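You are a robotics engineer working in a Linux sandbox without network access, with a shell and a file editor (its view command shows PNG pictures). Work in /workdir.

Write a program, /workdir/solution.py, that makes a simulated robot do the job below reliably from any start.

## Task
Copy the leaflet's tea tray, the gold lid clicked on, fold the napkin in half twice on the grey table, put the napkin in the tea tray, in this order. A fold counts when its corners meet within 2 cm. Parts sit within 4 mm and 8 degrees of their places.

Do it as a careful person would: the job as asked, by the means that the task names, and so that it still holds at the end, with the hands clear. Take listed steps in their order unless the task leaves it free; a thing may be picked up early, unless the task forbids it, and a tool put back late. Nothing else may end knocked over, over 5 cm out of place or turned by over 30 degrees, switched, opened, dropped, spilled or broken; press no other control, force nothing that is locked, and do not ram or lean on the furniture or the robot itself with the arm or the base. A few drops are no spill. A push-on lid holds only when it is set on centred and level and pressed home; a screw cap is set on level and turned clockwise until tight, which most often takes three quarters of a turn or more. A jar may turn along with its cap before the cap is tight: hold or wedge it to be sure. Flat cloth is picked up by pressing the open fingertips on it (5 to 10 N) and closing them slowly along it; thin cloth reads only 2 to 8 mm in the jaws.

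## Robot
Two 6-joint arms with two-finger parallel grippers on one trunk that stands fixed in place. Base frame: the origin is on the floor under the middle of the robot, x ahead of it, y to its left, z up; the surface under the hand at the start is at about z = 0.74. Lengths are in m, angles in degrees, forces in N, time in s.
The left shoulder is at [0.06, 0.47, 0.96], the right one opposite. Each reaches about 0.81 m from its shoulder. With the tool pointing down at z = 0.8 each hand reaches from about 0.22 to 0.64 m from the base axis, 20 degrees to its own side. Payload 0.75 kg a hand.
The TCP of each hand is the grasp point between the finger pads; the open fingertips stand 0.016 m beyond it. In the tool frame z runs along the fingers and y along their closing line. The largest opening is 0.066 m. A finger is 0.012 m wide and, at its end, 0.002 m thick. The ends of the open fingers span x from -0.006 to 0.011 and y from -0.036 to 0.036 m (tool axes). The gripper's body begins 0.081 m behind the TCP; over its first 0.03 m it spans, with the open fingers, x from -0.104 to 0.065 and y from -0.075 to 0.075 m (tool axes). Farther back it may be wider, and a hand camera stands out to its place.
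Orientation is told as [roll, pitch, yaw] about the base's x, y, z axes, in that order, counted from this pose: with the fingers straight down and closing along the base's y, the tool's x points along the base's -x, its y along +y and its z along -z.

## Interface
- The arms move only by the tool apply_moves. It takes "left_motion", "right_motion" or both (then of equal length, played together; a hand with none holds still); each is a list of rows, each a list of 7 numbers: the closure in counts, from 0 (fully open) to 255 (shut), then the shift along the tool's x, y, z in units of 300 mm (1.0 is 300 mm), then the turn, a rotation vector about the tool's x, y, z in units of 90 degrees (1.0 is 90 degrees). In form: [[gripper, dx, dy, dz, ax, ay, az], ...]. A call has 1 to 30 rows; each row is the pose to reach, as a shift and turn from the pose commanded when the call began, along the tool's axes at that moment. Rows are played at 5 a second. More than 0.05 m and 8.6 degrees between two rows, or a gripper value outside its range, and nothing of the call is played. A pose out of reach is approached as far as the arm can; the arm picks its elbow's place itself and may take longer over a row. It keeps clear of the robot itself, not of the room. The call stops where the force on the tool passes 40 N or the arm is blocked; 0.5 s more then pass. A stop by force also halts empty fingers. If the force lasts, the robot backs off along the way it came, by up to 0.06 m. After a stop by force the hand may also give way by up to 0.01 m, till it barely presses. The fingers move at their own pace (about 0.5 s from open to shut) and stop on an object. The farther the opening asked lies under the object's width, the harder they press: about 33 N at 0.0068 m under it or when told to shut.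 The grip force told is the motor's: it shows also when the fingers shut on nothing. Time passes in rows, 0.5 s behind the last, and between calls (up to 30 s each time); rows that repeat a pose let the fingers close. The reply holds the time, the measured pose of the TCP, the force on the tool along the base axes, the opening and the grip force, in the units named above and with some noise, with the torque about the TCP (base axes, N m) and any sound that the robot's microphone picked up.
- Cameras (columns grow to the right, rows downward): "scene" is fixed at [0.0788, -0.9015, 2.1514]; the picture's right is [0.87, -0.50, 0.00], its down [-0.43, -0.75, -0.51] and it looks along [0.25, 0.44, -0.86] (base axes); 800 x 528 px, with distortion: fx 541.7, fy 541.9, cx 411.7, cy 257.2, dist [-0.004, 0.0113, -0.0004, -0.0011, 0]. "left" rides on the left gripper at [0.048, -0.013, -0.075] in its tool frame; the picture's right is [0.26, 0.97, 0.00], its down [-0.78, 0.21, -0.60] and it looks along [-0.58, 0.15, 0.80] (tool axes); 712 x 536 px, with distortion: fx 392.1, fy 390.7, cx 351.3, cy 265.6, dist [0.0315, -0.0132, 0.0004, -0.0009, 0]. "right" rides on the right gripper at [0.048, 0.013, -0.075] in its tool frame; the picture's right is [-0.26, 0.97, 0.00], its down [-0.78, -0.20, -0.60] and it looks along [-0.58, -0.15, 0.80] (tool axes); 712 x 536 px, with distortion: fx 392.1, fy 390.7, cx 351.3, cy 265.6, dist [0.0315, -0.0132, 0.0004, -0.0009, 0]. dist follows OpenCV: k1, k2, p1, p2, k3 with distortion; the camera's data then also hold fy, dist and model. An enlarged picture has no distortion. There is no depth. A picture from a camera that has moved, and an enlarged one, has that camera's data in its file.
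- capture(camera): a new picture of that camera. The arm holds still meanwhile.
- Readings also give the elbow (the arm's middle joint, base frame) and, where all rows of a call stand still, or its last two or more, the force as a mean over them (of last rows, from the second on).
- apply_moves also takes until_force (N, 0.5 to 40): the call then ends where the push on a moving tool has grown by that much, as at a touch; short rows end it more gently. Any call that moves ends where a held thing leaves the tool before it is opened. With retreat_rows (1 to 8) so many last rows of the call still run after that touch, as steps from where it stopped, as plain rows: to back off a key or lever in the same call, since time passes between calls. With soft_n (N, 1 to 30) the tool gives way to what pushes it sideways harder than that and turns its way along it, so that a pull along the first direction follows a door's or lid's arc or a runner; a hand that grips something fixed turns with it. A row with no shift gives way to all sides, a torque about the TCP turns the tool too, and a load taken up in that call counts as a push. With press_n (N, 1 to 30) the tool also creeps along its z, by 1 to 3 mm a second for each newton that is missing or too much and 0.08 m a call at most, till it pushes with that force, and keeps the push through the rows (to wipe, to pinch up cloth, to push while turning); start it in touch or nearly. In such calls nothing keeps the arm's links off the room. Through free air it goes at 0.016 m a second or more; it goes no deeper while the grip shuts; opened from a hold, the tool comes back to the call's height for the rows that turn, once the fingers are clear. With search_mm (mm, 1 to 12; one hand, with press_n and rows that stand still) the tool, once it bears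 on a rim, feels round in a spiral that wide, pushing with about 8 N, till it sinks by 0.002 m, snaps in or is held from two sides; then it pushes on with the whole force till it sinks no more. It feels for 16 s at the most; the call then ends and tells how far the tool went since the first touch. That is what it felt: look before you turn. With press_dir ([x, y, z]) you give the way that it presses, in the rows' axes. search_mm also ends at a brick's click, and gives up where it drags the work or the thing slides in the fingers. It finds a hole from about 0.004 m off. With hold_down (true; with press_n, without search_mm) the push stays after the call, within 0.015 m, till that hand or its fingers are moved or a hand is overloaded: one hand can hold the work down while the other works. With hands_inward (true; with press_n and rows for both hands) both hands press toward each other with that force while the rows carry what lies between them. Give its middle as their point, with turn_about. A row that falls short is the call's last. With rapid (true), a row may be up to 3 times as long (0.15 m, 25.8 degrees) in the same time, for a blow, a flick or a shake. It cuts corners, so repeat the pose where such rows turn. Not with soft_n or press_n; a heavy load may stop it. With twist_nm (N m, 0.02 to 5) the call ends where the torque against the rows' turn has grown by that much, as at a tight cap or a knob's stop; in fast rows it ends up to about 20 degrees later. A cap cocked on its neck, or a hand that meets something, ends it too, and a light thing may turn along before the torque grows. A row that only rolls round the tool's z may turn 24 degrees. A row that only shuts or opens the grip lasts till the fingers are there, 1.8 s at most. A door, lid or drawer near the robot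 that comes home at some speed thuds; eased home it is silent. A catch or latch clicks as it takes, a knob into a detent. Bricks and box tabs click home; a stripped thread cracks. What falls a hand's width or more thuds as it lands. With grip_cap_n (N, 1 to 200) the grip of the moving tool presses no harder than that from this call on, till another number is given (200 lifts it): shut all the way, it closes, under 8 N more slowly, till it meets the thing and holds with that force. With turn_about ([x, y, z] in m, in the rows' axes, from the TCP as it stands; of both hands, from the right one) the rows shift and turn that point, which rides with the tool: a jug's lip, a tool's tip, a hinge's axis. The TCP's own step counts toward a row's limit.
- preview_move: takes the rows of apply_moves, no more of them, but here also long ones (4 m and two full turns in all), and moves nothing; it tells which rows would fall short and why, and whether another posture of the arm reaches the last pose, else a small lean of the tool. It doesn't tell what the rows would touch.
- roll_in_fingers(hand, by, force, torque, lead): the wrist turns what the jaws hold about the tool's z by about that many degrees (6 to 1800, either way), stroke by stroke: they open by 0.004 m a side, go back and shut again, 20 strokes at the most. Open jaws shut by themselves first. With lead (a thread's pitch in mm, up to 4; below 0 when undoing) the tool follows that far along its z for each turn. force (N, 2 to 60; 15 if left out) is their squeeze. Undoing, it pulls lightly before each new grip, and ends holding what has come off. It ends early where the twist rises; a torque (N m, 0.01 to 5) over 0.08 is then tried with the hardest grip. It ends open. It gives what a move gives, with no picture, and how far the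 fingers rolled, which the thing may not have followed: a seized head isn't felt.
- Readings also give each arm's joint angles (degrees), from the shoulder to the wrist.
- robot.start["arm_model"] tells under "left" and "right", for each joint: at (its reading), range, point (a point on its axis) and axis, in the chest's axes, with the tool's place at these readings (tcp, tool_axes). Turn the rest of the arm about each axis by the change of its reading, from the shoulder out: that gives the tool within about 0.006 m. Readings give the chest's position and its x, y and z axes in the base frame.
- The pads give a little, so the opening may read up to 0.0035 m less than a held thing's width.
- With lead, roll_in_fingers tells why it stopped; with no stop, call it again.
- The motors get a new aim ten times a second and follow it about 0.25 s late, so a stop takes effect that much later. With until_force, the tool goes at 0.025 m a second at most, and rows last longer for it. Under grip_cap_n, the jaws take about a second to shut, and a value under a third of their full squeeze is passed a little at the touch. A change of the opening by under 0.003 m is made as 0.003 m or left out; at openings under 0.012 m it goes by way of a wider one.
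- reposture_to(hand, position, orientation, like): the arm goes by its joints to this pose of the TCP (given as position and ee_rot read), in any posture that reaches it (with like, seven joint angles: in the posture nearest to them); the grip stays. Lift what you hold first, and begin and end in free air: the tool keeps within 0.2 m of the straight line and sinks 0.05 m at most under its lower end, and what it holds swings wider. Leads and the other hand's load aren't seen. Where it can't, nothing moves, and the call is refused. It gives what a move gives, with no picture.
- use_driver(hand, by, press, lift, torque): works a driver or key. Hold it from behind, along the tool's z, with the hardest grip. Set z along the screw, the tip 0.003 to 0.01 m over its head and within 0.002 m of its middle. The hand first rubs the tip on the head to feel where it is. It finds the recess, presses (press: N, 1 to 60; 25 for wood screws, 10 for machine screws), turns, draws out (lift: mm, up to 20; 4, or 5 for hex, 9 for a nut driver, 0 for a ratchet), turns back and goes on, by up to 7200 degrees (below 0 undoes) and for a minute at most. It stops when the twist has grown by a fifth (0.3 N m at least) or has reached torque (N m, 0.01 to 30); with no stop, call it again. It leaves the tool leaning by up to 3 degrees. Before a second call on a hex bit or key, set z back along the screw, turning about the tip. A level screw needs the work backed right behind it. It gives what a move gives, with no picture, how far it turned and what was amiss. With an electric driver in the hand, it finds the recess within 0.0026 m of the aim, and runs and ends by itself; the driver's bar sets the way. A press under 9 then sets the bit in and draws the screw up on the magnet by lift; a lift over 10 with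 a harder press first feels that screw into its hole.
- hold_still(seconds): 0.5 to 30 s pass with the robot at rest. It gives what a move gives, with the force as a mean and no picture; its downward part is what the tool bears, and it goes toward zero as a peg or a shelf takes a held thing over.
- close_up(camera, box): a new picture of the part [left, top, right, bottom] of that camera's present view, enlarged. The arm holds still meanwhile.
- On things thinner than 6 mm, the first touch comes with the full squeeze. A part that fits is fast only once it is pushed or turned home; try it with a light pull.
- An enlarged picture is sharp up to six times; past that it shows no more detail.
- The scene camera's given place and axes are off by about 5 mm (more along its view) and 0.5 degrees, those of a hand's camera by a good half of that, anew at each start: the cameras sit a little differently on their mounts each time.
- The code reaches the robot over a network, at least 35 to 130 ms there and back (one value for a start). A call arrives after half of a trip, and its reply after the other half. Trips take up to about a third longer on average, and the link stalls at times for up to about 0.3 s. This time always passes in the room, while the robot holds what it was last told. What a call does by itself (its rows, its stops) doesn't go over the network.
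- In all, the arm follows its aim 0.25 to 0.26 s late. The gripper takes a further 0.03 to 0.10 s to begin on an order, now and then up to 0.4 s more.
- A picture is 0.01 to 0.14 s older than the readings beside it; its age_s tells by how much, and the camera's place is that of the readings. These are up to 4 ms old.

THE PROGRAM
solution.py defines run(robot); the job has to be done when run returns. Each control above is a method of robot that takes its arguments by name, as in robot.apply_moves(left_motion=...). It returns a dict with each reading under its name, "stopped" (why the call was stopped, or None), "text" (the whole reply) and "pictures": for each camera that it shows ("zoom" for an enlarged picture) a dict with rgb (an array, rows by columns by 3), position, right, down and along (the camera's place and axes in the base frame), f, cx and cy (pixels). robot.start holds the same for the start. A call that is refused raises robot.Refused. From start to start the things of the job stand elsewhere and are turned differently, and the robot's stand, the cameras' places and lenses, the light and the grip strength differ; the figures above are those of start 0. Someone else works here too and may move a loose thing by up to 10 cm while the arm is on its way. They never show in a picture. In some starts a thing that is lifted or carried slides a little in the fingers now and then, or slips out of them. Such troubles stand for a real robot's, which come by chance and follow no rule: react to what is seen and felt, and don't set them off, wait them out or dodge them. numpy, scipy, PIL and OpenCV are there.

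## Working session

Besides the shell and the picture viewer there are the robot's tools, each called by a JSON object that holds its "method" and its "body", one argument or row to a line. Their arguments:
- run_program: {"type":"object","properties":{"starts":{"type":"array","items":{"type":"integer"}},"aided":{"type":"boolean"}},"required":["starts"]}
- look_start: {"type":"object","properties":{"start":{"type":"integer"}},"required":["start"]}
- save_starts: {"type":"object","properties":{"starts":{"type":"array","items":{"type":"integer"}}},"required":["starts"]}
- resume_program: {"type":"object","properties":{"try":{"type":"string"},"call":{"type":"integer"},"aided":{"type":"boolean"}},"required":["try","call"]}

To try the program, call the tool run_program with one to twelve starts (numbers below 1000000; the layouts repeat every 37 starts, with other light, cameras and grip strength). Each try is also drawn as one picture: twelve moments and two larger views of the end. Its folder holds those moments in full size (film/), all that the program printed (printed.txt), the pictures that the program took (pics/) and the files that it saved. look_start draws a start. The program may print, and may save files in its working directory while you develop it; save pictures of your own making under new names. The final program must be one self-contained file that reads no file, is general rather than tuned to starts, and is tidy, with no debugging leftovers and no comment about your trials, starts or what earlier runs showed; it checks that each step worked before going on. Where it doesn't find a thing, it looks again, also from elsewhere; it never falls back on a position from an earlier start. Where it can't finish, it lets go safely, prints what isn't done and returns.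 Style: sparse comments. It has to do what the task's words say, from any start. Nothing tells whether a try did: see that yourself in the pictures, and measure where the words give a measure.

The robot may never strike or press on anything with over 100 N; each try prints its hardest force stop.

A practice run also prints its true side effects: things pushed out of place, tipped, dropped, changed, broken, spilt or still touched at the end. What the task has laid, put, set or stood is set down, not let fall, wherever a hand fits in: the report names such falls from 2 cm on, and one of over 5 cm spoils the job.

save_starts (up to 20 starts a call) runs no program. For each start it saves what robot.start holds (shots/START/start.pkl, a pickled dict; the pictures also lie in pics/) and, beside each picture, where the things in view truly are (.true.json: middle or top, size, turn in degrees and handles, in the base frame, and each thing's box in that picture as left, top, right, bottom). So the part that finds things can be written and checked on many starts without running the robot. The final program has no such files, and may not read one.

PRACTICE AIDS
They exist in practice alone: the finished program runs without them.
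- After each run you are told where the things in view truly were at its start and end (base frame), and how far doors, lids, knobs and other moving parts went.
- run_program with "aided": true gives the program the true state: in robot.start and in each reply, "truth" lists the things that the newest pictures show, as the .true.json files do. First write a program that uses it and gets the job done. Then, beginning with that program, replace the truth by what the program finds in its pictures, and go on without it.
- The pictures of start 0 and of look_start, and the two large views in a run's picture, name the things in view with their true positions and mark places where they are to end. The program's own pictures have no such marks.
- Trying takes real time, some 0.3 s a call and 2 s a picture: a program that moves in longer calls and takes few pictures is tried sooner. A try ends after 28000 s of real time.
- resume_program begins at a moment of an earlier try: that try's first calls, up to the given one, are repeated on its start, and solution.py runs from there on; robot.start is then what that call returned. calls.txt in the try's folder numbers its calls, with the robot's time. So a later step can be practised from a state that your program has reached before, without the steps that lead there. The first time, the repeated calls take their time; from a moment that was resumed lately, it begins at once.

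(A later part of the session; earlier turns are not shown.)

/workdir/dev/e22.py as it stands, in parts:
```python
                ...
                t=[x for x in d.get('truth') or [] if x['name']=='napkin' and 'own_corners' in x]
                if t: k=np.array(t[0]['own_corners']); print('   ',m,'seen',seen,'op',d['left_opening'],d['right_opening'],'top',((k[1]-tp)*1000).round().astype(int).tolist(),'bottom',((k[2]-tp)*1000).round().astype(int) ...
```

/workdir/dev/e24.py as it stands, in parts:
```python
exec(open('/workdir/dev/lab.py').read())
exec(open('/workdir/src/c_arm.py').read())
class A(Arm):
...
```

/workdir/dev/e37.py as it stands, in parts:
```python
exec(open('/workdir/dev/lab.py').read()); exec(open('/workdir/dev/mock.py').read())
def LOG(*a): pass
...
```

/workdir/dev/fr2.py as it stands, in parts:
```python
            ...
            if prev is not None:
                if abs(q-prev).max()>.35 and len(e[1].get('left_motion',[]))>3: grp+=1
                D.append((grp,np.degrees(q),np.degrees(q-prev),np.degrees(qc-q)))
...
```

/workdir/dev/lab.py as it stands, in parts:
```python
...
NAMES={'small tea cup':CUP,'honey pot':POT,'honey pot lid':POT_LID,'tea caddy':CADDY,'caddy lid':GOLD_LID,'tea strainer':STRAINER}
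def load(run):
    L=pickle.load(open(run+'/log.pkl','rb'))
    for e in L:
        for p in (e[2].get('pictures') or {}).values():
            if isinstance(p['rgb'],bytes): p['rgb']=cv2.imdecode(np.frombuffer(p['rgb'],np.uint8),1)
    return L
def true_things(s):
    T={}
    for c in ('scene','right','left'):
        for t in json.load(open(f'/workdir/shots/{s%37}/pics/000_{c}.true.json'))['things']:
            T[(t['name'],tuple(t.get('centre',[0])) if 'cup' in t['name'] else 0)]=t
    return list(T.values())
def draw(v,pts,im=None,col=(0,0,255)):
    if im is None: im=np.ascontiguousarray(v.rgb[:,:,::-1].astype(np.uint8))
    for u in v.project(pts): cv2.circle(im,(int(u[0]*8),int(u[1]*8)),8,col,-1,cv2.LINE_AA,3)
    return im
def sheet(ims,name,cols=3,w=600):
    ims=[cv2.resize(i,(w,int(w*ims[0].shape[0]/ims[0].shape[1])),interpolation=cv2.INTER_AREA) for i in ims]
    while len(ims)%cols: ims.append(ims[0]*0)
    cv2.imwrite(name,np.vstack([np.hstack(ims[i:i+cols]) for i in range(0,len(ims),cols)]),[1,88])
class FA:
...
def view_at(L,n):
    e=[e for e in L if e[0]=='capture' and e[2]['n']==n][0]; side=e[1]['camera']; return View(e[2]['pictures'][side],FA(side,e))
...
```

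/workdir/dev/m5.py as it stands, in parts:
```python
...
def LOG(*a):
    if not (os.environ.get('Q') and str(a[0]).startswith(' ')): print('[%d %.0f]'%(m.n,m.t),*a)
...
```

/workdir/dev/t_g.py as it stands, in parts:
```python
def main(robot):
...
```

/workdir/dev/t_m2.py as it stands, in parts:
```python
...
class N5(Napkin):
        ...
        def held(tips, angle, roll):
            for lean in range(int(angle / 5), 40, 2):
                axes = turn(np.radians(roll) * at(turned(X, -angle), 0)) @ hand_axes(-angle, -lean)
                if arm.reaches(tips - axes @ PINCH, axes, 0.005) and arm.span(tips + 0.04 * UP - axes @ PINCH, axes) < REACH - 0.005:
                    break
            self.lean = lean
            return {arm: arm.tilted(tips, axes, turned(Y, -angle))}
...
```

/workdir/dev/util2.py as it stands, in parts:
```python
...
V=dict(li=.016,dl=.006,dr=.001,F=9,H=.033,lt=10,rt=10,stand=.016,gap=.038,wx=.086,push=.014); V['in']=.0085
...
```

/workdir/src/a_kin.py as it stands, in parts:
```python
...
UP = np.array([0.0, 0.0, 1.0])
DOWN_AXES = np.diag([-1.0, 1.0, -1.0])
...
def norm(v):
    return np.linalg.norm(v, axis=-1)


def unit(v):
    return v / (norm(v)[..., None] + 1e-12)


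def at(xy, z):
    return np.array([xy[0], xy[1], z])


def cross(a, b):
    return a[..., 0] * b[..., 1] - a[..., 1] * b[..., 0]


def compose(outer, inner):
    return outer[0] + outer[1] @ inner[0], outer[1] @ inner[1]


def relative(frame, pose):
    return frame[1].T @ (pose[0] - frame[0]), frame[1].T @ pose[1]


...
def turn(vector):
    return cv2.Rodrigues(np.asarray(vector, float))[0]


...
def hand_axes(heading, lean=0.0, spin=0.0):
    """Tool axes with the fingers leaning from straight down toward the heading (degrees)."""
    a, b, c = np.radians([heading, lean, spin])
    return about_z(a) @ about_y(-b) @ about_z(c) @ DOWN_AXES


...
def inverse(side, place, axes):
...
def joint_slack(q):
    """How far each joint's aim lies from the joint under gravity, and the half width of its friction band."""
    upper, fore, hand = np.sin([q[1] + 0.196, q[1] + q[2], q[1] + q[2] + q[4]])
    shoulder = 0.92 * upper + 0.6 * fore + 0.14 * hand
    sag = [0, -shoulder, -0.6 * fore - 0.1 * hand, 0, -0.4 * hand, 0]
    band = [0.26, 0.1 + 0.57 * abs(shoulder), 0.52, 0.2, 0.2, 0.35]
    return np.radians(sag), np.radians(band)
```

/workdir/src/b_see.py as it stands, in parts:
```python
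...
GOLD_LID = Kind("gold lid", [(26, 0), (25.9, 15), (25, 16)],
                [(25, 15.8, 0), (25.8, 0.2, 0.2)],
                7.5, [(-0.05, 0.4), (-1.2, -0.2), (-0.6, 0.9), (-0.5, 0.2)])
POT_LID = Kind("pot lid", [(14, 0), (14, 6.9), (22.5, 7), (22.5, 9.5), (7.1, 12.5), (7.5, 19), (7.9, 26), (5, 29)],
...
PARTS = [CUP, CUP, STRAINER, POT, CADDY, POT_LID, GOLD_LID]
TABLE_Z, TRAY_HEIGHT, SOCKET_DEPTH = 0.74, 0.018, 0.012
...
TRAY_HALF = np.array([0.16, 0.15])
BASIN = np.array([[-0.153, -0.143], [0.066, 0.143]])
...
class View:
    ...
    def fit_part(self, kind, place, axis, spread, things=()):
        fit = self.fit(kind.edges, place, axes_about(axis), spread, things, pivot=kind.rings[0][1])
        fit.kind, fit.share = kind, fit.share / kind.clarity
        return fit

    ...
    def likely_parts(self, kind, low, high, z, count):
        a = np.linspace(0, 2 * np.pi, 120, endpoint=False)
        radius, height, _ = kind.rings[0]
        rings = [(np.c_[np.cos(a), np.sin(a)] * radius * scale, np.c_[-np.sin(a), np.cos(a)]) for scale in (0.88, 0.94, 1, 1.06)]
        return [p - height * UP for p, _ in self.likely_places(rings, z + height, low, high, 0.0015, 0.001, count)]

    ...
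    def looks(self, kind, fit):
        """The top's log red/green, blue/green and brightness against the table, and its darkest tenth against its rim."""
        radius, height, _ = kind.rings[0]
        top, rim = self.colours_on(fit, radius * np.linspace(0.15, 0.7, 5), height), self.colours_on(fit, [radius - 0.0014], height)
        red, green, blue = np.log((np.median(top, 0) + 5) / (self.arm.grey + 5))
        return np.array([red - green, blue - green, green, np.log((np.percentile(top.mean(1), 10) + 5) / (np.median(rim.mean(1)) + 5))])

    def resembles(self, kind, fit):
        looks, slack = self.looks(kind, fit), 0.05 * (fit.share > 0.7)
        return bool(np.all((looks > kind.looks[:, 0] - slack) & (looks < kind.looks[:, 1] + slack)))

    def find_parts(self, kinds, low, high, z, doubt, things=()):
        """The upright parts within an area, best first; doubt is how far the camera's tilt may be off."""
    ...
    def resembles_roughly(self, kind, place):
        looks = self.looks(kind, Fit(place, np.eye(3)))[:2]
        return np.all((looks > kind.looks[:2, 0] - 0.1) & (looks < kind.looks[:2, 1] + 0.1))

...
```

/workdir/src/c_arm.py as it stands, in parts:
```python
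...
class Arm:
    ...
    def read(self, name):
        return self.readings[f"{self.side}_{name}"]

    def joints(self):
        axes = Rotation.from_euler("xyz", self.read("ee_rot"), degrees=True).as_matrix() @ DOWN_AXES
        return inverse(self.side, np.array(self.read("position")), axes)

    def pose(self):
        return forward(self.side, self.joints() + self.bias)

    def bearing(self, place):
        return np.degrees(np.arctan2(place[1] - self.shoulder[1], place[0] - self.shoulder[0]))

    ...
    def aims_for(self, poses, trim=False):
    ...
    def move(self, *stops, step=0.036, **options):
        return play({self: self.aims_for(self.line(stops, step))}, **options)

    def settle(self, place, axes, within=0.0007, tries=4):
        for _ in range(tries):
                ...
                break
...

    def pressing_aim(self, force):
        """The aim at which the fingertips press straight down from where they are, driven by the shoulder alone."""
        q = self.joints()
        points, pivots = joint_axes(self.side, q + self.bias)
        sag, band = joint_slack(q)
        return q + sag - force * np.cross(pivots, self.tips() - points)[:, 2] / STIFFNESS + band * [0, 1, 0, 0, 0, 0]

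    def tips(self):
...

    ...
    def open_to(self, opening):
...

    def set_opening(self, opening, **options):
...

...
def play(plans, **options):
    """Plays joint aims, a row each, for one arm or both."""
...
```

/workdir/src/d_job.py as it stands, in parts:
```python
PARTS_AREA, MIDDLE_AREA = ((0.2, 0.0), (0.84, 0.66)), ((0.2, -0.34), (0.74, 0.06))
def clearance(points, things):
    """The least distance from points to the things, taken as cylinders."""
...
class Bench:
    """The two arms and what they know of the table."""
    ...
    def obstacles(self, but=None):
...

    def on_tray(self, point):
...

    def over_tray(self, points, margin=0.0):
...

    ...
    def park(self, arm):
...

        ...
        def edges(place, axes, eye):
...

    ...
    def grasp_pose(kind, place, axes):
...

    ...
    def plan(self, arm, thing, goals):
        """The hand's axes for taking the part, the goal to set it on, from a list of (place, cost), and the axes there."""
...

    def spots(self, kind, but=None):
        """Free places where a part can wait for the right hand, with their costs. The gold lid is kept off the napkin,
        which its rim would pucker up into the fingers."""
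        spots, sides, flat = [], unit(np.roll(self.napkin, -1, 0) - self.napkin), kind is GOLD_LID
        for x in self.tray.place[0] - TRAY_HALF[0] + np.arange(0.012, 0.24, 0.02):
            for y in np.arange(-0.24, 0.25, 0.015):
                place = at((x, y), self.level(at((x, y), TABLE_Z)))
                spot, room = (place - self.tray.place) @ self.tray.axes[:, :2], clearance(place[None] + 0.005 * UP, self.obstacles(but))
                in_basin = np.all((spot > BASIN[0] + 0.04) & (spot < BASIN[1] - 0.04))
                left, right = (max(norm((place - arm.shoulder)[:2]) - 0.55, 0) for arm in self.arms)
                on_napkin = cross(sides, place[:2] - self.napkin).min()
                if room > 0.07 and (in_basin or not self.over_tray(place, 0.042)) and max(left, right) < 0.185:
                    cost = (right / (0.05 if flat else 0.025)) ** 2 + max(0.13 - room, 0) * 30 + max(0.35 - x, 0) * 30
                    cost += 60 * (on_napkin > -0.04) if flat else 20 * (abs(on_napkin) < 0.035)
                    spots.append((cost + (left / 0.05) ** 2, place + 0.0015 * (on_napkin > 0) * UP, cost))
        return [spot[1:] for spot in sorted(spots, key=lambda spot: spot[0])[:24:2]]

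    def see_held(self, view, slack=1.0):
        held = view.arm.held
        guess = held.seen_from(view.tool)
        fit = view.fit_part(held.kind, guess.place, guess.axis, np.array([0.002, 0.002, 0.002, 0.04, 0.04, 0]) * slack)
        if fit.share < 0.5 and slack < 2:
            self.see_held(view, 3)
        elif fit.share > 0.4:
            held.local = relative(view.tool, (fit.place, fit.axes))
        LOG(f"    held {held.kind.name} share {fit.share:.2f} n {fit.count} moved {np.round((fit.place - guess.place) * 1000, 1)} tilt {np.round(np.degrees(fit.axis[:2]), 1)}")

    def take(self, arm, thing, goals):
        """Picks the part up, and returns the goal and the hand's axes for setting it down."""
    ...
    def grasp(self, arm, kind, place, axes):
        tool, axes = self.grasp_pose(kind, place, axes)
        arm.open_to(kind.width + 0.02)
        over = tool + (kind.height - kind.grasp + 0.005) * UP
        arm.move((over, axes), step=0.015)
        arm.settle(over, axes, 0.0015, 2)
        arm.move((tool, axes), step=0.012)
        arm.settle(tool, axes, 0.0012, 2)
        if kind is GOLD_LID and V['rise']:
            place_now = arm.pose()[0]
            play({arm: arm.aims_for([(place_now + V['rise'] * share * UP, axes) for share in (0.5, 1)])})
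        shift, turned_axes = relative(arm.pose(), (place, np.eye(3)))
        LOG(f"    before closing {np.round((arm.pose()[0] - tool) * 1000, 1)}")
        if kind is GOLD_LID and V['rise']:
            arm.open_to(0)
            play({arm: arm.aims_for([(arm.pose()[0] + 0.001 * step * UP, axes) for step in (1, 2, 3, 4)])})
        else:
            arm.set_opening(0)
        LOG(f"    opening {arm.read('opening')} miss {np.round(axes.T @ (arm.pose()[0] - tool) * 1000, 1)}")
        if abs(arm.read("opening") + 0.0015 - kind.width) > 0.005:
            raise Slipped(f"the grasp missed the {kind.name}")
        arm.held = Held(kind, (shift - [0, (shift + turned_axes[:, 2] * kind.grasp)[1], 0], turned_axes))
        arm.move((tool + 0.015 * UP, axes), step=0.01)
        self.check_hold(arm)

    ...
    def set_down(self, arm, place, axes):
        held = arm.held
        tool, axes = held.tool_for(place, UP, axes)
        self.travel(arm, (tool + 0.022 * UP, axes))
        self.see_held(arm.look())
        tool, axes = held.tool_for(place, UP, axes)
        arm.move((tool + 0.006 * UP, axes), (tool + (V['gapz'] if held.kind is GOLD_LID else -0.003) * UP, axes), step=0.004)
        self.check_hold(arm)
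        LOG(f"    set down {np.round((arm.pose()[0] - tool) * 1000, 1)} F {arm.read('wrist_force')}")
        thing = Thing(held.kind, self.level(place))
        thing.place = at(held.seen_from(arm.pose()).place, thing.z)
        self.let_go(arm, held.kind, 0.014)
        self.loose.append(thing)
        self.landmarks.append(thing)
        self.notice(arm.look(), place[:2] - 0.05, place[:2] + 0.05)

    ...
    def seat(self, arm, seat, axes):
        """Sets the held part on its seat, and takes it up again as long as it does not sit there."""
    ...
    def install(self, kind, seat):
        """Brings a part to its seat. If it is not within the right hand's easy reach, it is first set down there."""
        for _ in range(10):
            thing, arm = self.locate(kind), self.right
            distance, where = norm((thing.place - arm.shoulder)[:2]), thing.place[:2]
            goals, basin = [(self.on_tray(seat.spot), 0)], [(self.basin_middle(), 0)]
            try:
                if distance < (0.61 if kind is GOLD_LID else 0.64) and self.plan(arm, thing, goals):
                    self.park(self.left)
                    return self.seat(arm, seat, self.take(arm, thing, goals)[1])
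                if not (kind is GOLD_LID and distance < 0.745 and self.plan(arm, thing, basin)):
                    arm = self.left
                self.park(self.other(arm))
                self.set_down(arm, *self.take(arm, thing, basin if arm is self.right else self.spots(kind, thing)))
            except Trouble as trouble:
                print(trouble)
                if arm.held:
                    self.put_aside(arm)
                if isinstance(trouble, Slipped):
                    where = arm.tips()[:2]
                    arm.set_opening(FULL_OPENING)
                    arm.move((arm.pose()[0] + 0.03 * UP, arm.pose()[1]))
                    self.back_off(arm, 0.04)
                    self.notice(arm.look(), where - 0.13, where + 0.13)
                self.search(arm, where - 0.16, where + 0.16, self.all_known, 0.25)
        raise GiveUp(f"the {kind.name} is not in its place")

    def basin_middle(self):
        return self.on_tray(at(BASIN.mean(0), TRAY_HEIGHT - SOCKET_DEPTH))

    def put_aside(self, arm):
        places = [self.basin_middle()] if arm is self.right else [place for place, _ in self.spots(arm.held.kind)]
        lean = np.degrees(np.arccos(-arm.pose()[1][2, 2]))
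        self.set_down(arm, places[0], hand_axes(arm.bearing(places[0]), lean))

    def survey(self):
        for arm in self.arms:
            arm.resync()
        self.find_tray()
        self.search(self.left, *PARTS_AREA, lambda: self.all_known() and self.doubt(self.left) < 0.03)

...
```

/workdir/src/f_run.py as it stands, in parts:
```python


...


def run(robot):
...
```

```bash
cd /workdir; cat > dev/e38.py <<'E'
exec(open('/workdir/dev/lab.py').read())
L=load('runs/049_start21')
for e in L:
    if 18<=e[2]['n']<=25 and e[0]!='capture':
        a=FA('left',e); a.readings=e[2]; print(e[2]['n'],e[0][:5],(a.tips()*1000).round(1),e[2]['left_opening'],e[2]['left_wrist_force'],np.degrees(a.joints()).round(2),len(e[1].get('left_motion',[])),np.array(e[1].get('left_motion',[[0]*7])[-1][1:4])*300)
L=load('runs/049_start34'); ims=[]
for n in (104,106):
    v=view_at(L,n); p=np.array([.376,-.012,.74])
    c=v.likely_parts(GOLD_LID,p[:2]-.13,p[:2]+.13,.74,6)
    for q in c:
        if norm(q-p)<.03:
            f=v.fit_part(GOLD_LID,q,UP,[.004,.004,.005,.02,.02,0]); print(n,(q*1000).round(),v.resembles_roughly(GOLD_LID,q),round(f.share,2),f.count,round(f.in_view,2),(f.place*1000).round(1),v.looks(GOLD_LID,f),v.resembles(GOLD_LID,f),v.arm.grey)
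    ims.append(draw(v,GOLD_LID.edges(f.place,f.axes,v.eye)[0]))
print(GOLD_LID.looks.tolist()); sheet(ims,'dev/n105.jpg',2,600)
E
python dev/e38.py
```

```text
18 apply [672.8 334.  758.7] 0.0661 [-0.4, -0.9, 1.9] [-12.39  59.97  47.49  -0.12  60.02   2.8 ] 6 [15.87  8.01 35.55]
19 apply [672.3 336.1 756.9] 0.0661 [8.5, -2.2, -3.0] [-12.37  59.54  48.77   0.45  58.86   2.04] 1 [ -8.56   2.   -16.4 ]
20 apply [674.1 335.7 760.2] 0.0661 [-7.9, 2.3, 1.1] [-12.37  59.77  47.64   0.42  59.76   2.16] 1 [ 3.91 -4.66 11.53]
21 apply [671.8 335.2 744.8] 0.0661 [-2.3, 0.4, 0.5] [-12.37  60.88  48.47   0.13  58.03   2.1 ] 5 [ 8.18 -0.38 17.78]
22 apply [672.  334.9 745.7] 0.0661 [-2.1, 0.7, -0.5] [-12.37  60.95  48.12   0.04  58.42   2.55] 1 [-10.37   1.01 -13.96]
23 apply [675.9 335.7 751.8] 0.0661 [5.1, -1.4, -2.1] [-12.36  60.52  47.94   0.52  58.1    2.49] 1 [-7.49  0.98 -9.8 ]
24 apply [676.  334.3 756.9] 0.0661 [-1.3, -1.5, -2.3] [-12.32  60.57  46.74  -0.07  59.69   2.45] 2 [-1.54  2.86 -5.58]
25 apply [677.9 335.5 763. ] 0.0 [1.6, 0.7, -2.4] [-12.28  60.71  45.2    0.31  61.26   2.6 ] 4 [-2.35 -5.75 -6.89]
104 [382. -11. 740.] True 0.77 41 0.65 [380.5 -10.9 739.9] [ 0.28 -0.88 -0.61 -0.27] True [136.04 135.67 132.81]
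106 [382. -11. 740.] True 0.74 59 0.94 [380.5 -10.9 740.2] [ 0.28 -0.89 -0.67 -0.27] False [135.56 135.41 132.4 ]
[[-0.05, 0.4], [-1.2, -0.2], [-0.6, 0.9], [-0.5, 0.2]]
```

View /workdir/dev/n105.jpg

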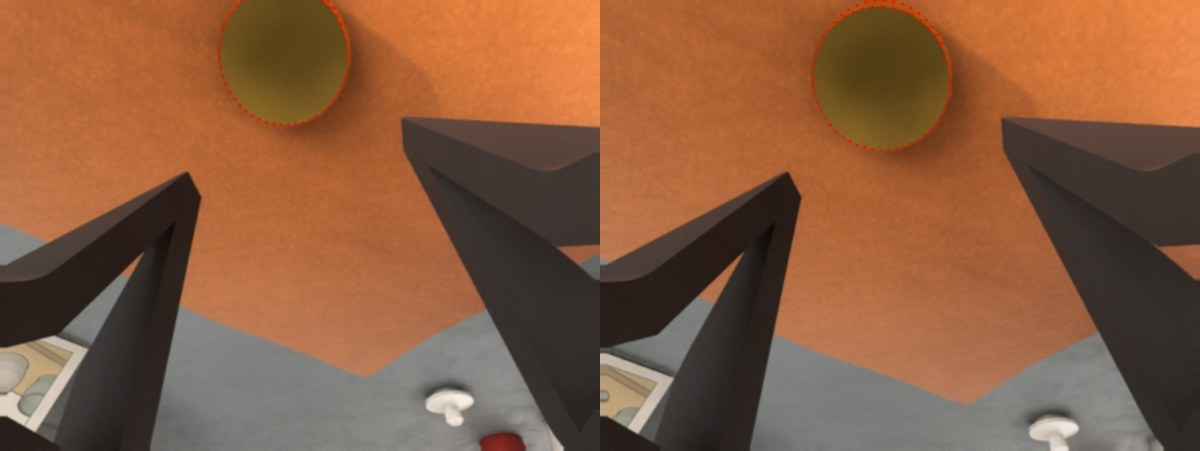

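```bash
cd /workdir; cat > dev/e39.py <<'E'
exec(open('/workdir/dev/lab.py').read())
class A(FA):
    def __init__(s,side,r): s.side=side; s.readings=r
for f in sorted(glob.glob('runs/048_*')+glob.glob('runs/049_*')+glob.glob('runs/047_*')[:5]):
    L=pickle.load(open(f+'/log.pkl','rb'))
    for side in ('left','right'):
        cmd=None; D=[]
        for name,kw,d,last in L:
            if name=='reposture_to' and kw['hand']==side: cmd=(np.array(kw['position']),Rotation.from_euler('xyz',kw['orientation'],degrees=True).as_matrix()@DOWN_AXES)
            if name=='apply_moves' and side+'_motion' in kw and cmd is not None:
                if d.get('stopped') or 'press_n' in kw: cmd=None; continue
                P=[compose(cmd,(np.array(r[1:4])*.3,turn(np.array(r[4:])*np.pi/2))) for r in kw[side+'_motion']]; cmd=P[-1]
                q=A(side,d).joints(); q0=A(side,last).joints(); aims=np.array([inverse(side,*p) for p in P]); sag,band=joint_slack(q)
                if len(P)>=5 and d[side+'_position'][2]>.775:
                    dirn=np.sign(aims[-1]-aims[-4]); ok=(abs(aims[-1]-aims[-4])>.004)
                    D.append(np.r_[np.where(ok,dirn,np.nan),np.degrees(aims[-1]-q-sag),np.degrees(band)])
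        D=np.array(D); out=[]
        for j in (0,1,2,4):
            m=~np.isnan(D[:,j]) if len(D) else np.zeros(0,bool)
            if m.sum()<6: continue
            M=np.c_[D[m,j]*D[m,12+j],np.ones(m.sum())]; c=np.linalg.lstsq(M,D[m,6+j],rcond=None)[0]
            out.append('j%d x%.2f %+.2f sd %.2f/%.2f'%(j+1,c[0],c[1],np.sqrt(np.mean((M@c-D[m,6+j])**2)),np.sqrt(np.mean((M[:,0]-D[m,6+j])**2))))
        print(f[5:],side[0],len(D),' | '.join(out))
E
python dev/e39.py
```

```text
047_start12 l 22 j1 x1.31 -0.00 sd 0.09/0.12 | j2 x0.95 -0.05 sd 0.11/0.12 | j3 x0.74 +0.03 sd 0.23/0.27 | j5 x0.64 +0.02 sd 0.17/0.19
047_start12 r 29 j1 x0.97 +0.00 sd 0.06/0.06 | j2 x0.98 -0.00 sd 0.10/0.10 | j3 x0.81 +0.01 sd 0.18/0.21 | j5 x0.93 +0.01 sd 0.18/0.18
047_start123 l 26 j1 x1.13 -0.02 sd 0.08/0.09 | j2 x0.99 -0.08 sd 0.12/0.15 | j3 x0.81 +0.08 sd 0.20/0.24 | j5 x0.56 -0.00 sd 0.20/0.22
047_start123 r 29 j1 x1.24 -0.00 sd 0.06/0.09 | j2 x0.96 -0.13 sd 0.10/0.17 | j3 x0.69 +0.13 sd 0.21/0.32 | j5 x0.39 -0.00 sd 0.22/0.25
047_start197 l 23 j1 x1.20 -0.00 sd 0.09/0.10 | j2 x0.96 -0.04 sd 0.14/0.14 | j3 x0.70 +0.03 sd 0.21/0.27 | j5 x0.87 -0.02 sd 0.21/0.21
047_start197 r 31 j1 x1.16 +0.01 sd 0.13/0.14 | j2 x0.96 -0.06 sd 0.14/0.16 | j3 x0.95 +0.07 sd 0.22/0.24 | j5 x0.79 +0.07 sd 0.21/0.22
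047_start271 l 24 j1 x0.93 +0.04 sd 0.09/0.10 | j2 x1.00 -0.06 sd 0.13/0.14 | j3 x0.69 +0.16 sd 0.26/0.35 | j5 x0.60 -0.13 sd 0.26/0.31
047_start271 r 28 j1 x0.98 +0.03 sd 0.10/0.10 | j2 x1.00 -0.03 sd 0.15/0.15 | j3 x1.00 -0.01 sd 0.28/0.28 | j5 x0.92 -0.02 sd 0.24/0.24
047_start419 l 22 j1 x1.19 +0.10 sd 0.13/0.17 | j2 x0.95 -0.01 sd 0.20/0.21 | j3 x0.75 -0.05 sd 0.36/0.39 | j5 x0.87 +0.07 sd 0.26/0.27
047_start419 r 31 j1 x1.01 -0.03 sd 0.19/0.19 | j2 x1.10 +0.10 sd 0.40/0.42 | j3 x0.87 -0.17 sd 0.33/0.37 | j5 x0.42 +0.10 sd 0.27/0.30
048_start0 l 35 j1 x1.44 +0.13 sd 0.13/0.20 | j2 x1.13 -0.31 sd 0.38/0.49 | j3 x0.90 +0.04 sd 0.29/0.30 | j5 x0.64 -0.01 sd 0.29/0.30
048_start0 r 51 j1 x1.19 -0.01 sd 0.08/0.09 | j2 x1.04 -0.01 sd 0.17/0.17 | j3 x1.00 +0.07 sd 0.30/0.30 | j5 x0.71 -0.06 sd 0.27/0.28
048_start20 l 71 j1 x1.16 +0.01 sd 0.12/0.13 | j2 x1.00 +0.03 sd 0.17/0.17 | j3 x1.00 -0.14 sd 0.28/0.31 | j5 x0.79 +0.03 sd 0.22/0.23
048_start20 r 69 j1 x1.20 -0.00 sd 0.09/0.10 | j2 x1.00 -0.01 sd 0.29/0.29 | j3 x0.75 +0.09 sd 0.34/0.38 | j5 x0.67 -0.10 sd 0.29/0.31
048_start28 l 74 j1 x1.39 -0.01 sd 0.10/0.14 | j2 x1.01 -0.09 sd 0.15/0.18 | j3 x0.77 +0.11 sd 0.26/0.30 | j5 x0.73 -0.10 sd 0.20/0.23
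048_start28 r 85 j1 x1.29 -0.01 sd 0.07/0.10 | j2 x1.06 +0.03 sd 0.20/0.21 | j3 x1.07 +0.03 sd 0.32/0.33 | j5 x0.82 -0.07 sd 0.26/0.27
048_start4 l 21 j1 x1.21 -0.01 sd 0.10/0.11 | j2 x1.07 +0.00 sd 0.20/0.20 | j3 x0.81 -0.02 sd 0.32/0.33 | j5 x0.84 -0.03 sd 0.23/0.23
048_start4 r 47 j1 x0.92 -0.04 sd 0.10/0.11 | j2 x1.05 -0.03 sd 0.28/0.28 | j3 x0.75 +0.15 sd 0.39/0.44 | j5 x0.89 -0.13 sd 0.30/0.32
049_start20 l 10 j1 x1.38 +0.07 sd 0.04/0.12 | j2 x0.97 -0.06 sd 0.15/0.16 | j3 x0.75 +0.07 sd 0.23/0.28 | j5 x0.19 -0.09 sd 0.20/0.30
049_start20 r 21 j1 x1.27 +0.01 sd 0.09/0.11 | j2 x0.90 +0.01 sd 0.17/0.19 | j3 x0.94 -0.03 sd 0.41/0.42 | j5 x0.79 +0.04 sd 0.30/0.30
049_start21 l 4 
049_start21 r 4 
049_start28 l 8 j1 x1.51 +0.02 sd 0.06/0.15 | j2 x0.95 -0.03 sd 0.18/0.19 | j3 x0.83 +0.05 sd 0.22/0.25 | j5 x0.49 -0.17 sd 0.19/0.30
049_start28 r 17 j1 x1.21 -0.04 sd 0.08/0.09 | j2 x1.03 -0.02 sd 0.11/0.12 | j3 x0.88 +0.01 sd 0.24/0.25 | j5 x0.27 -0.05 sd 0.22/0.27
049_start34 l 8 j1 x0.93 +0.06 sd 0.07/0.09 | j2 x1.04 +0.04 sd 0.08/0.10 | j3 x0.92 -0.05 sd 0.16/0.17 | j5 x1.07 +0.06 sd 0.15/0.16
049_start34 r 17 j1 x1.23 -0.04 sd 0.08/0.11 | j2 x0.90 -0.01 sd 0.11/0.14 | j3 x0.79 +0.05 sd 0.25/0.27 | j5 x0.94 +0.05 sd 0.24/0.24
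```

```bash
cd /workdir; python - <<'E'
def rep(a,b):
    global s
    assert s.count(a)>=1,a
    s=s.replace(a,b)
s=open('src/b_see.py').read()
rep("7.5, [(-0.05, 0.4), (-1.2, -0.2), (-0.6, 0.9), (-0.5, 0.2)])","7.5, [(-0.05, 0.45), (-1.4, -0.2), (-1.1, 0.9), (-0.8, 0.2)])")
open('src/b_see.py','w').write(s)
s=open('src/d_job.py').read()
a=s.index("    def spots(self, kind"); b=s.index("    def see_held(")
s=s[:a]+'''    def on_napkin(self, place):
        """How far inside the flat napkin's edges a place lies."""
        return cross(unit(np.roll(self.napkin, -1, 0) - self.napkin), place[:2] - self.napkin).min()

    def spots(self, but=None):
        """Free places between the arms where a part can wait for the right hand, with their costs."""
        spots = []
        for x in self.tray.place[0] - TRAY_HALF[0] + np.arange(0.012, 0.24, 0.02):
            for y in np.arange(-0.15, 0.1, 0.015):
                place = at((x, y), TABLE_Z)
                room, inside = clearance(place[None] + 0.005 * UP, self.obstacles(but)), self.on_napkin(place)
                left, right = (max(norm((place - arm.shoulder)[:2]) - 0.55, 0) for arm in self.arms)
                if room > 0.07 and not self.over_tray(place, 0.05):
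                    cost = (right / 0.025) ** 2 + 30 * max(0.13 - room, 0) + 30 * max(0.35 - x, 0) + 20 * (abs(inside) < 0.04) + 3 * (inside > 0)
                    spots.append((cost + (left / 0.04) ** 2, place + 0.0015 * (inside > 0) * UP, cost))
        return [spot[1:] for spot in sorted(spots, key=lambda spot: spot[0])[:30:2]]

    def puckers(self, kind, place):
        """Whether the part must not be pressed down: the gold lid's thin rim would gather the cloth into the fingers."""
        return kind is GOLD_LID and self.on_napkin(place) > -0.03 and not self.over_tray(place)

'''+s[b:]
a=s.index("        tool, axes = self.grasp_pose(kind, place, axes)\n        arm.open_to(kind.width + 0.02)"); b=s.index("        LOG(f\"    opening {arm.read")
s=s[:a]+'''        rising = self.puckers(kind, place)
        tool, axes = self.grasp_pose(kind, place - 0.001 * rising * UP, axes)
        arm.open_to(kind.width + 0.02)
        over = tool + (kind.height - kind.grasp + 0.005) * UP
        arm.move((over, axes), step=0.015)
        arm.settle(over, axes, 0.0015, 2)
        arm.move((tool, axes), step=0.012)
        arm.settle(tool, axes, 0.0015, 2)
        if arm.pose()[0][2] - tool[2] > 0.003:
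            arm.move((tool, axes), step=0.003)
        if rising:
            arm.creep_up(2)
        shift, turned_axes = relative(arm.pose(), (place, np.eye(3)))
        LOG(f"    before closing {np.round((arm.pose()[0] - tool) * 1000, 1)} {rising}")
        arm.open_to(0)
        arm.creep_up(4) if rising else arm.set_opening(0)
'''+s[b:]
rep("(tool + (V['gapz'] if held.kind is GOLD_LID else -0.003) * UP, axes)","(tool + (0.003 if self.puckers(held.kind, place) else -0.0025) * UP, axes)")
a=s.index("            distance, where = norm("); b=s.index("            except Trouble as trouble:\n                print(trouble)\n                if arm.held")
s=s[:a]+'''            goals, where = [(self.on_tray(seat.spot), 0)], thing.place[:2]
            try:
                if norm((thing.place - arm.shoulder)[:2]) < 0.63 and self.plan(arm, thing, goals):
                    self.park(self.left)
                    return self.seat(arm, seat, self.take(arm, thing, goals)[1])
                self.park(arm)
                arm = self.left
                self.set_down(arm, *self.take(arm, thing, self.spots(thing)))
'''+s[b:]
rep("If it is not within the right hand's easy reach, it is first set down there.","If the right hand cannot reach it, the left one first sets it nearer.")
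a=s.index("    def basin_middle("); b=s.index("    def survey(")
s=s[:a]+'''    def put_aside(self, arm):
        place = self.on_tray(at(BASIN.mean(0), TRAY_HEIGHT - SOCKET_DEPTH)) if arm is self.right else self.spots()[0][0]
        self.set_down(arm, place, hand_axes(arm.bearing(place), np.degrees(np.arccos(-arm.pose()[1][2, 2]))))

'''+s[b:]
rep("        arm.creep_up(4) if rising else arm.set_opening(0)\n","        if rising:\n            arm.creep_up(4)\n        else:\n            arm.set_opening(0)\n")
open('src/d_job.py','w').write(s)
s=open('src/c_arm.py').read()
rep('''    def pressing_aim(self''','''    def creep_up(self, millimetres):
        place, axes = self.pose()
        play({self: self.aims_for([(place + step / 1000 * UP, axes) for step in range(1, millimetres + 1)])})

    def pressing_aim(self''')
open('src/c_arm.py','w').write(s)
E
sed -i '/^V.update(rise/d' dev/util2.py
(python dev/m5.py 18 t_all | grep -v "^\[[0-9 ]*\]     " | head -40) & (Q=1 python dev/m5.py 2 t_all | tail -14) ; wait
```

```text
[24 39] napkin [[346.0, -216.0], [666.0, -118.0], [590.0, 194.0], [264.0, 124.0]]
[26 42]   take cup left lean 0 off [-1.9 -2.  -4.1]
[41 65]   take cup right lean 0 off [-3.5 -2.5 -0. ]
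[59 88]   take cup left lean 0 off [-1.5 -0.8 -1.9]
[74 110]   take cup right lean 0 off [-0.1 -0.  -0.1]
[92 134]   take strainer left lean 50 off [ 2.8 -0.3 -1.5]
[107 160]   take strainer right lean 0 off [ 1.2 -4.7  0.8]
[125 185]   take honey pot left lean 0 off [-0.7  0.3 -0.7]
[140 208]   take honey pot right lean 0 off [ 0.1  0.7 -0.1]
[158 232]   take caddy left lean 0 off [ 1.3 -0.1 -0.2]
[173 257]   take caddy right lean 0 off [-0.1  0.2  1.2]
[191 282]   take pot lid left lean 0 off [-0.4  0.6 -0.8]
[206 306]   take pot lid right lean 0 off [ 0.   0.2 -1. ]
the gold lid is not where it was
[226 332]   take gold lid left lean 0 off [0.7 0.4 1.7]
[241 355]   take gold lid right lean 0 off [-0.  -0.6  2.3]
[270 401]   corners left [[0.0, 0.0], [2.0, 0.0]] 337
[273 408]   corners right [[2.0, 0.0], [2.0, 0.0]] 337
[276 413]   edge left 2.2
[277 413]   edge right 2.6
[283 429] PINCH 1 [0.002, 0.002] [[422.0, 148.0, 740.0], [499.0, -165.0, 740.0]]
[295 477]   strip [172. 340.] 90 [360.  51.]
[295 477] FOLD 1
[295 477]   skew -0.3
[298 485]   edge right -0.2
[304 495]   inset [6.  4.8]
[310 501]   inset [9.6 8.4]
[310 501]   pressed [[-6.0, 5.6], [-3.7, -10.3]]
[312 506] 2 pinched
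[312 506]   notch [9. 9. 0. 0. 0. 0. 0.] [0.002, 0.002] [[-9.9, 9.7], [-3.7, -10.3]]
[315 517] 2 hang0
[325 553]   square [170. 172.] [[266.0, -16.0], [436.0, -16.0], [436.0, 154.0], [266.0, 156.0]]
[325 553] FOLD 2
[326 557]   crease edge 16
[327 557]   edge right -0.2
[332 565] PINCH 3 0.002
[333 565] 3 pinched
[338 580] 3 laid
[344 590]   in tray [27. 55.] [-19. -57.] [172. 174.] 0
[344 590] IN TRAY
DRAWN IN right 206 [ 545. -102.  828.] 16
DRAWN IN right 206 [518. -82. 825.] 7
the gold lid is not where it was
[285 433] PINCH 1 [0.002, 0.002] [[513.0, 244.0, 740.0], [519.0, -81.0, 741.0]]
[297 480] FOLD 1
[314 509] 2 pinched
[317 520] 2 hang0
[327 554] FOLD 2
[334 566] PINCH 3 0.002
[335 566] 3 pinched
[340 579] 3 laid
[344 586] IN TRAY
[352 602] IN TRAY
real 79 sim 606 calls 356 
```

```bash
cd /workdir; cat > dev/e40.py <<'E'
exec(open('/workdir/dev/lab.py').read())
tot=bad=miss=0
for f in [g for r in sys.argv[1:] for g in sorted(glob.glob(f'runs/{r}_start*'))]:
    L=load(f); T=true_things(int(f.split('start')[1])); P=[(NAMES[t['name']],np.array(t['centre'])) for t in T if t['name'] in NAMES]
    for e in [e for e in L if e[0]=='capture' and e[1]['camera']=='left'][:4]:
        v=view_at(L,e[2]['n']); F=v.find_parts(dict.fromkeys(PARTS),*PARTS_AREA,.74,.05)
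        s=''
        for fit in F:
            k,p=min(P,key=lambda kp:norm((kp[1]-fit.place)[:2])); d=norm((p-fit.place)[:2]); tot+=1
            if k is not fit.kind or d>.045: bad+=1; s+=' BAD %s(%s %d sh %.2f %s)'%(fit.kind.name,k.name,d*1000,fit.share,v.looks(fit.kind,fit))
        print(f[5:],e[2]['n'],len(F),s)
print(tot,bad)
E
python dev/e40.py 048 | tail -20 &  python dev/e40.py 049 045 | grep "BAD\|^[0-9]* [0-9]*$"; wait; python - <<'E'
import os,subprocess
s=open('/workdir/dev/m5.py').read().replace("main(m)\n","""
_n=Bench.notice
def nn(s,v,lo,hi):
    r=_n(s,v,lo,hi); print('notice',m.n,[(t.kind.name,(t.place[:2]*1000).round().tolist()) for t in r])
    if m.n>24: print([(k.name,(p*1000).round().tolist()) for k,p,R in m.parts]); sys.exit()
    return r
Bench.notice=nn
main(m)
""")
open('/tmp/m5x.py','w').write(s)
print(subprocess.run('cd /workdir; python /tmp/m5x.py 18 t_all',shell=True,capture_output=True,text=True).stdout)
E
```

```text
048_start0 10 7  BAD strainer(caddy 98 sh 0.90 [ 0.07 -0.01 -0.13 -0.46])
048_start0 12 5  BAD gold lid(caddy 61 sh 0.91 [ 0.24 -0.32 -1.12 -0.37]) BAD strainer(caddy 91 sh 0.88 [ 0.06 -0.01 -0.22 -0.5 ])
048_start0 14 3  BAD strainer(caddy 95 sh 0.98 [ 0.06 -0.02 -0.23 -0.54])
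048_start0 24 2  BAD strainer(caddy 94 sh 0.80 [ 0.05  0.   -0.12 -0.46])
048_start20 11 4 
048_start20 13 3 
048_start20 15 2 
048_start20 17 5 
048_start28 10 4 
048_start28 12 6 
048_start28 14 3 
048_start28 22 1 
048_start4 11 6  BAD gold lid(caddy 58 sh 0.87 [ 0.19 -0.33 -1.07 -0.41])
048_start4 13 5 
048_start4 15 2  BAD gold lid(caddy 67 sh 0.83 [ 0.24 -0.33 -1.13 -0.38])
048_start4 17 1 
59 7
049_start21 15 2  BAD gold lid(caddy 15 sh 0.95 [ 0.25 -0.32 -0.98 -0.24])
045_start123 14 3  BAD gold lid(caddy 8 sh 0.85 [ 0.24 -0.33 -1.14 -0.36])
045_start160 14 4  BAD gold lid(caddy 19 sh 0.82 [ 0.23 -0.3  -0.95 -0.21])
045_start345 12 2  BAD honey pot(caddy 34 sh 0.49 [ 0.14 -0.15 -0.2  -0.59])
045_start345 14 3  BAD pot lid(strainer 0 sh 0.72 [ 0.04 -0.02  0.29 -0.17])
045_start86 10 7  BAD gold lid(caddy 30 sh 0.88 [ 0.2  -0.3  -1.04 -0.31])
170 6
[4 8]     tray fit 0.86 265 [-5.8 -4.4 -1.7]
[6 12]     tray fit 0.85 241 [3.  0.2 0.1]
notice 8 [('honey pot', [449.0, 387.0]), ('cup', [350.0, 247.0]), ('cup', [437.0, 292.0]), ('gold lid', [582.0, 302.0]), ('gold lid', [547.0, 417.0]), ('pot lid', [362.0, 377.0])]
notice 10 [('cup', [330.0, 254.0]), ('pot lid', [342.0, 386.0])]
notice 12 [('honey pot', [434.0, 395.0]), ('gold lid', [527.0, 424.0]), ('cup', [420.0, 300.0]), ('pot lid', [344.0, 387.0])]
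notice 14 [('honey pot', [432.0, 393.0]), ('gold lid', [525.0, 422.0]), ('strainer', [759.0, 300.0]), ('cup', [330.0, 253.0]), ('cup', [417.0, 298.0]), ('caddy', [526.0, 311.0])]
[24 39] napkin [[346.0, -216.0], [666.0, -118.0], [590.0, 194.0], [264.0, 124.0]]
notice 26 [('cup', [329.0, 252.0])]
[('cup', [419.0, 292.0, 740.0]), ('cup', [330.0, 248.0, 740.0]), ('honey pot', [434.0, 389.0, 740.0]), ('pot lid', [343.0, 381.0, 740.0]), ('caddy', [529.0, 303.0, 740.0]), ('strainer', [772.0, 290.0, 740.0]), ('gold lid', [530.0, 417.0, 740.0])]
```

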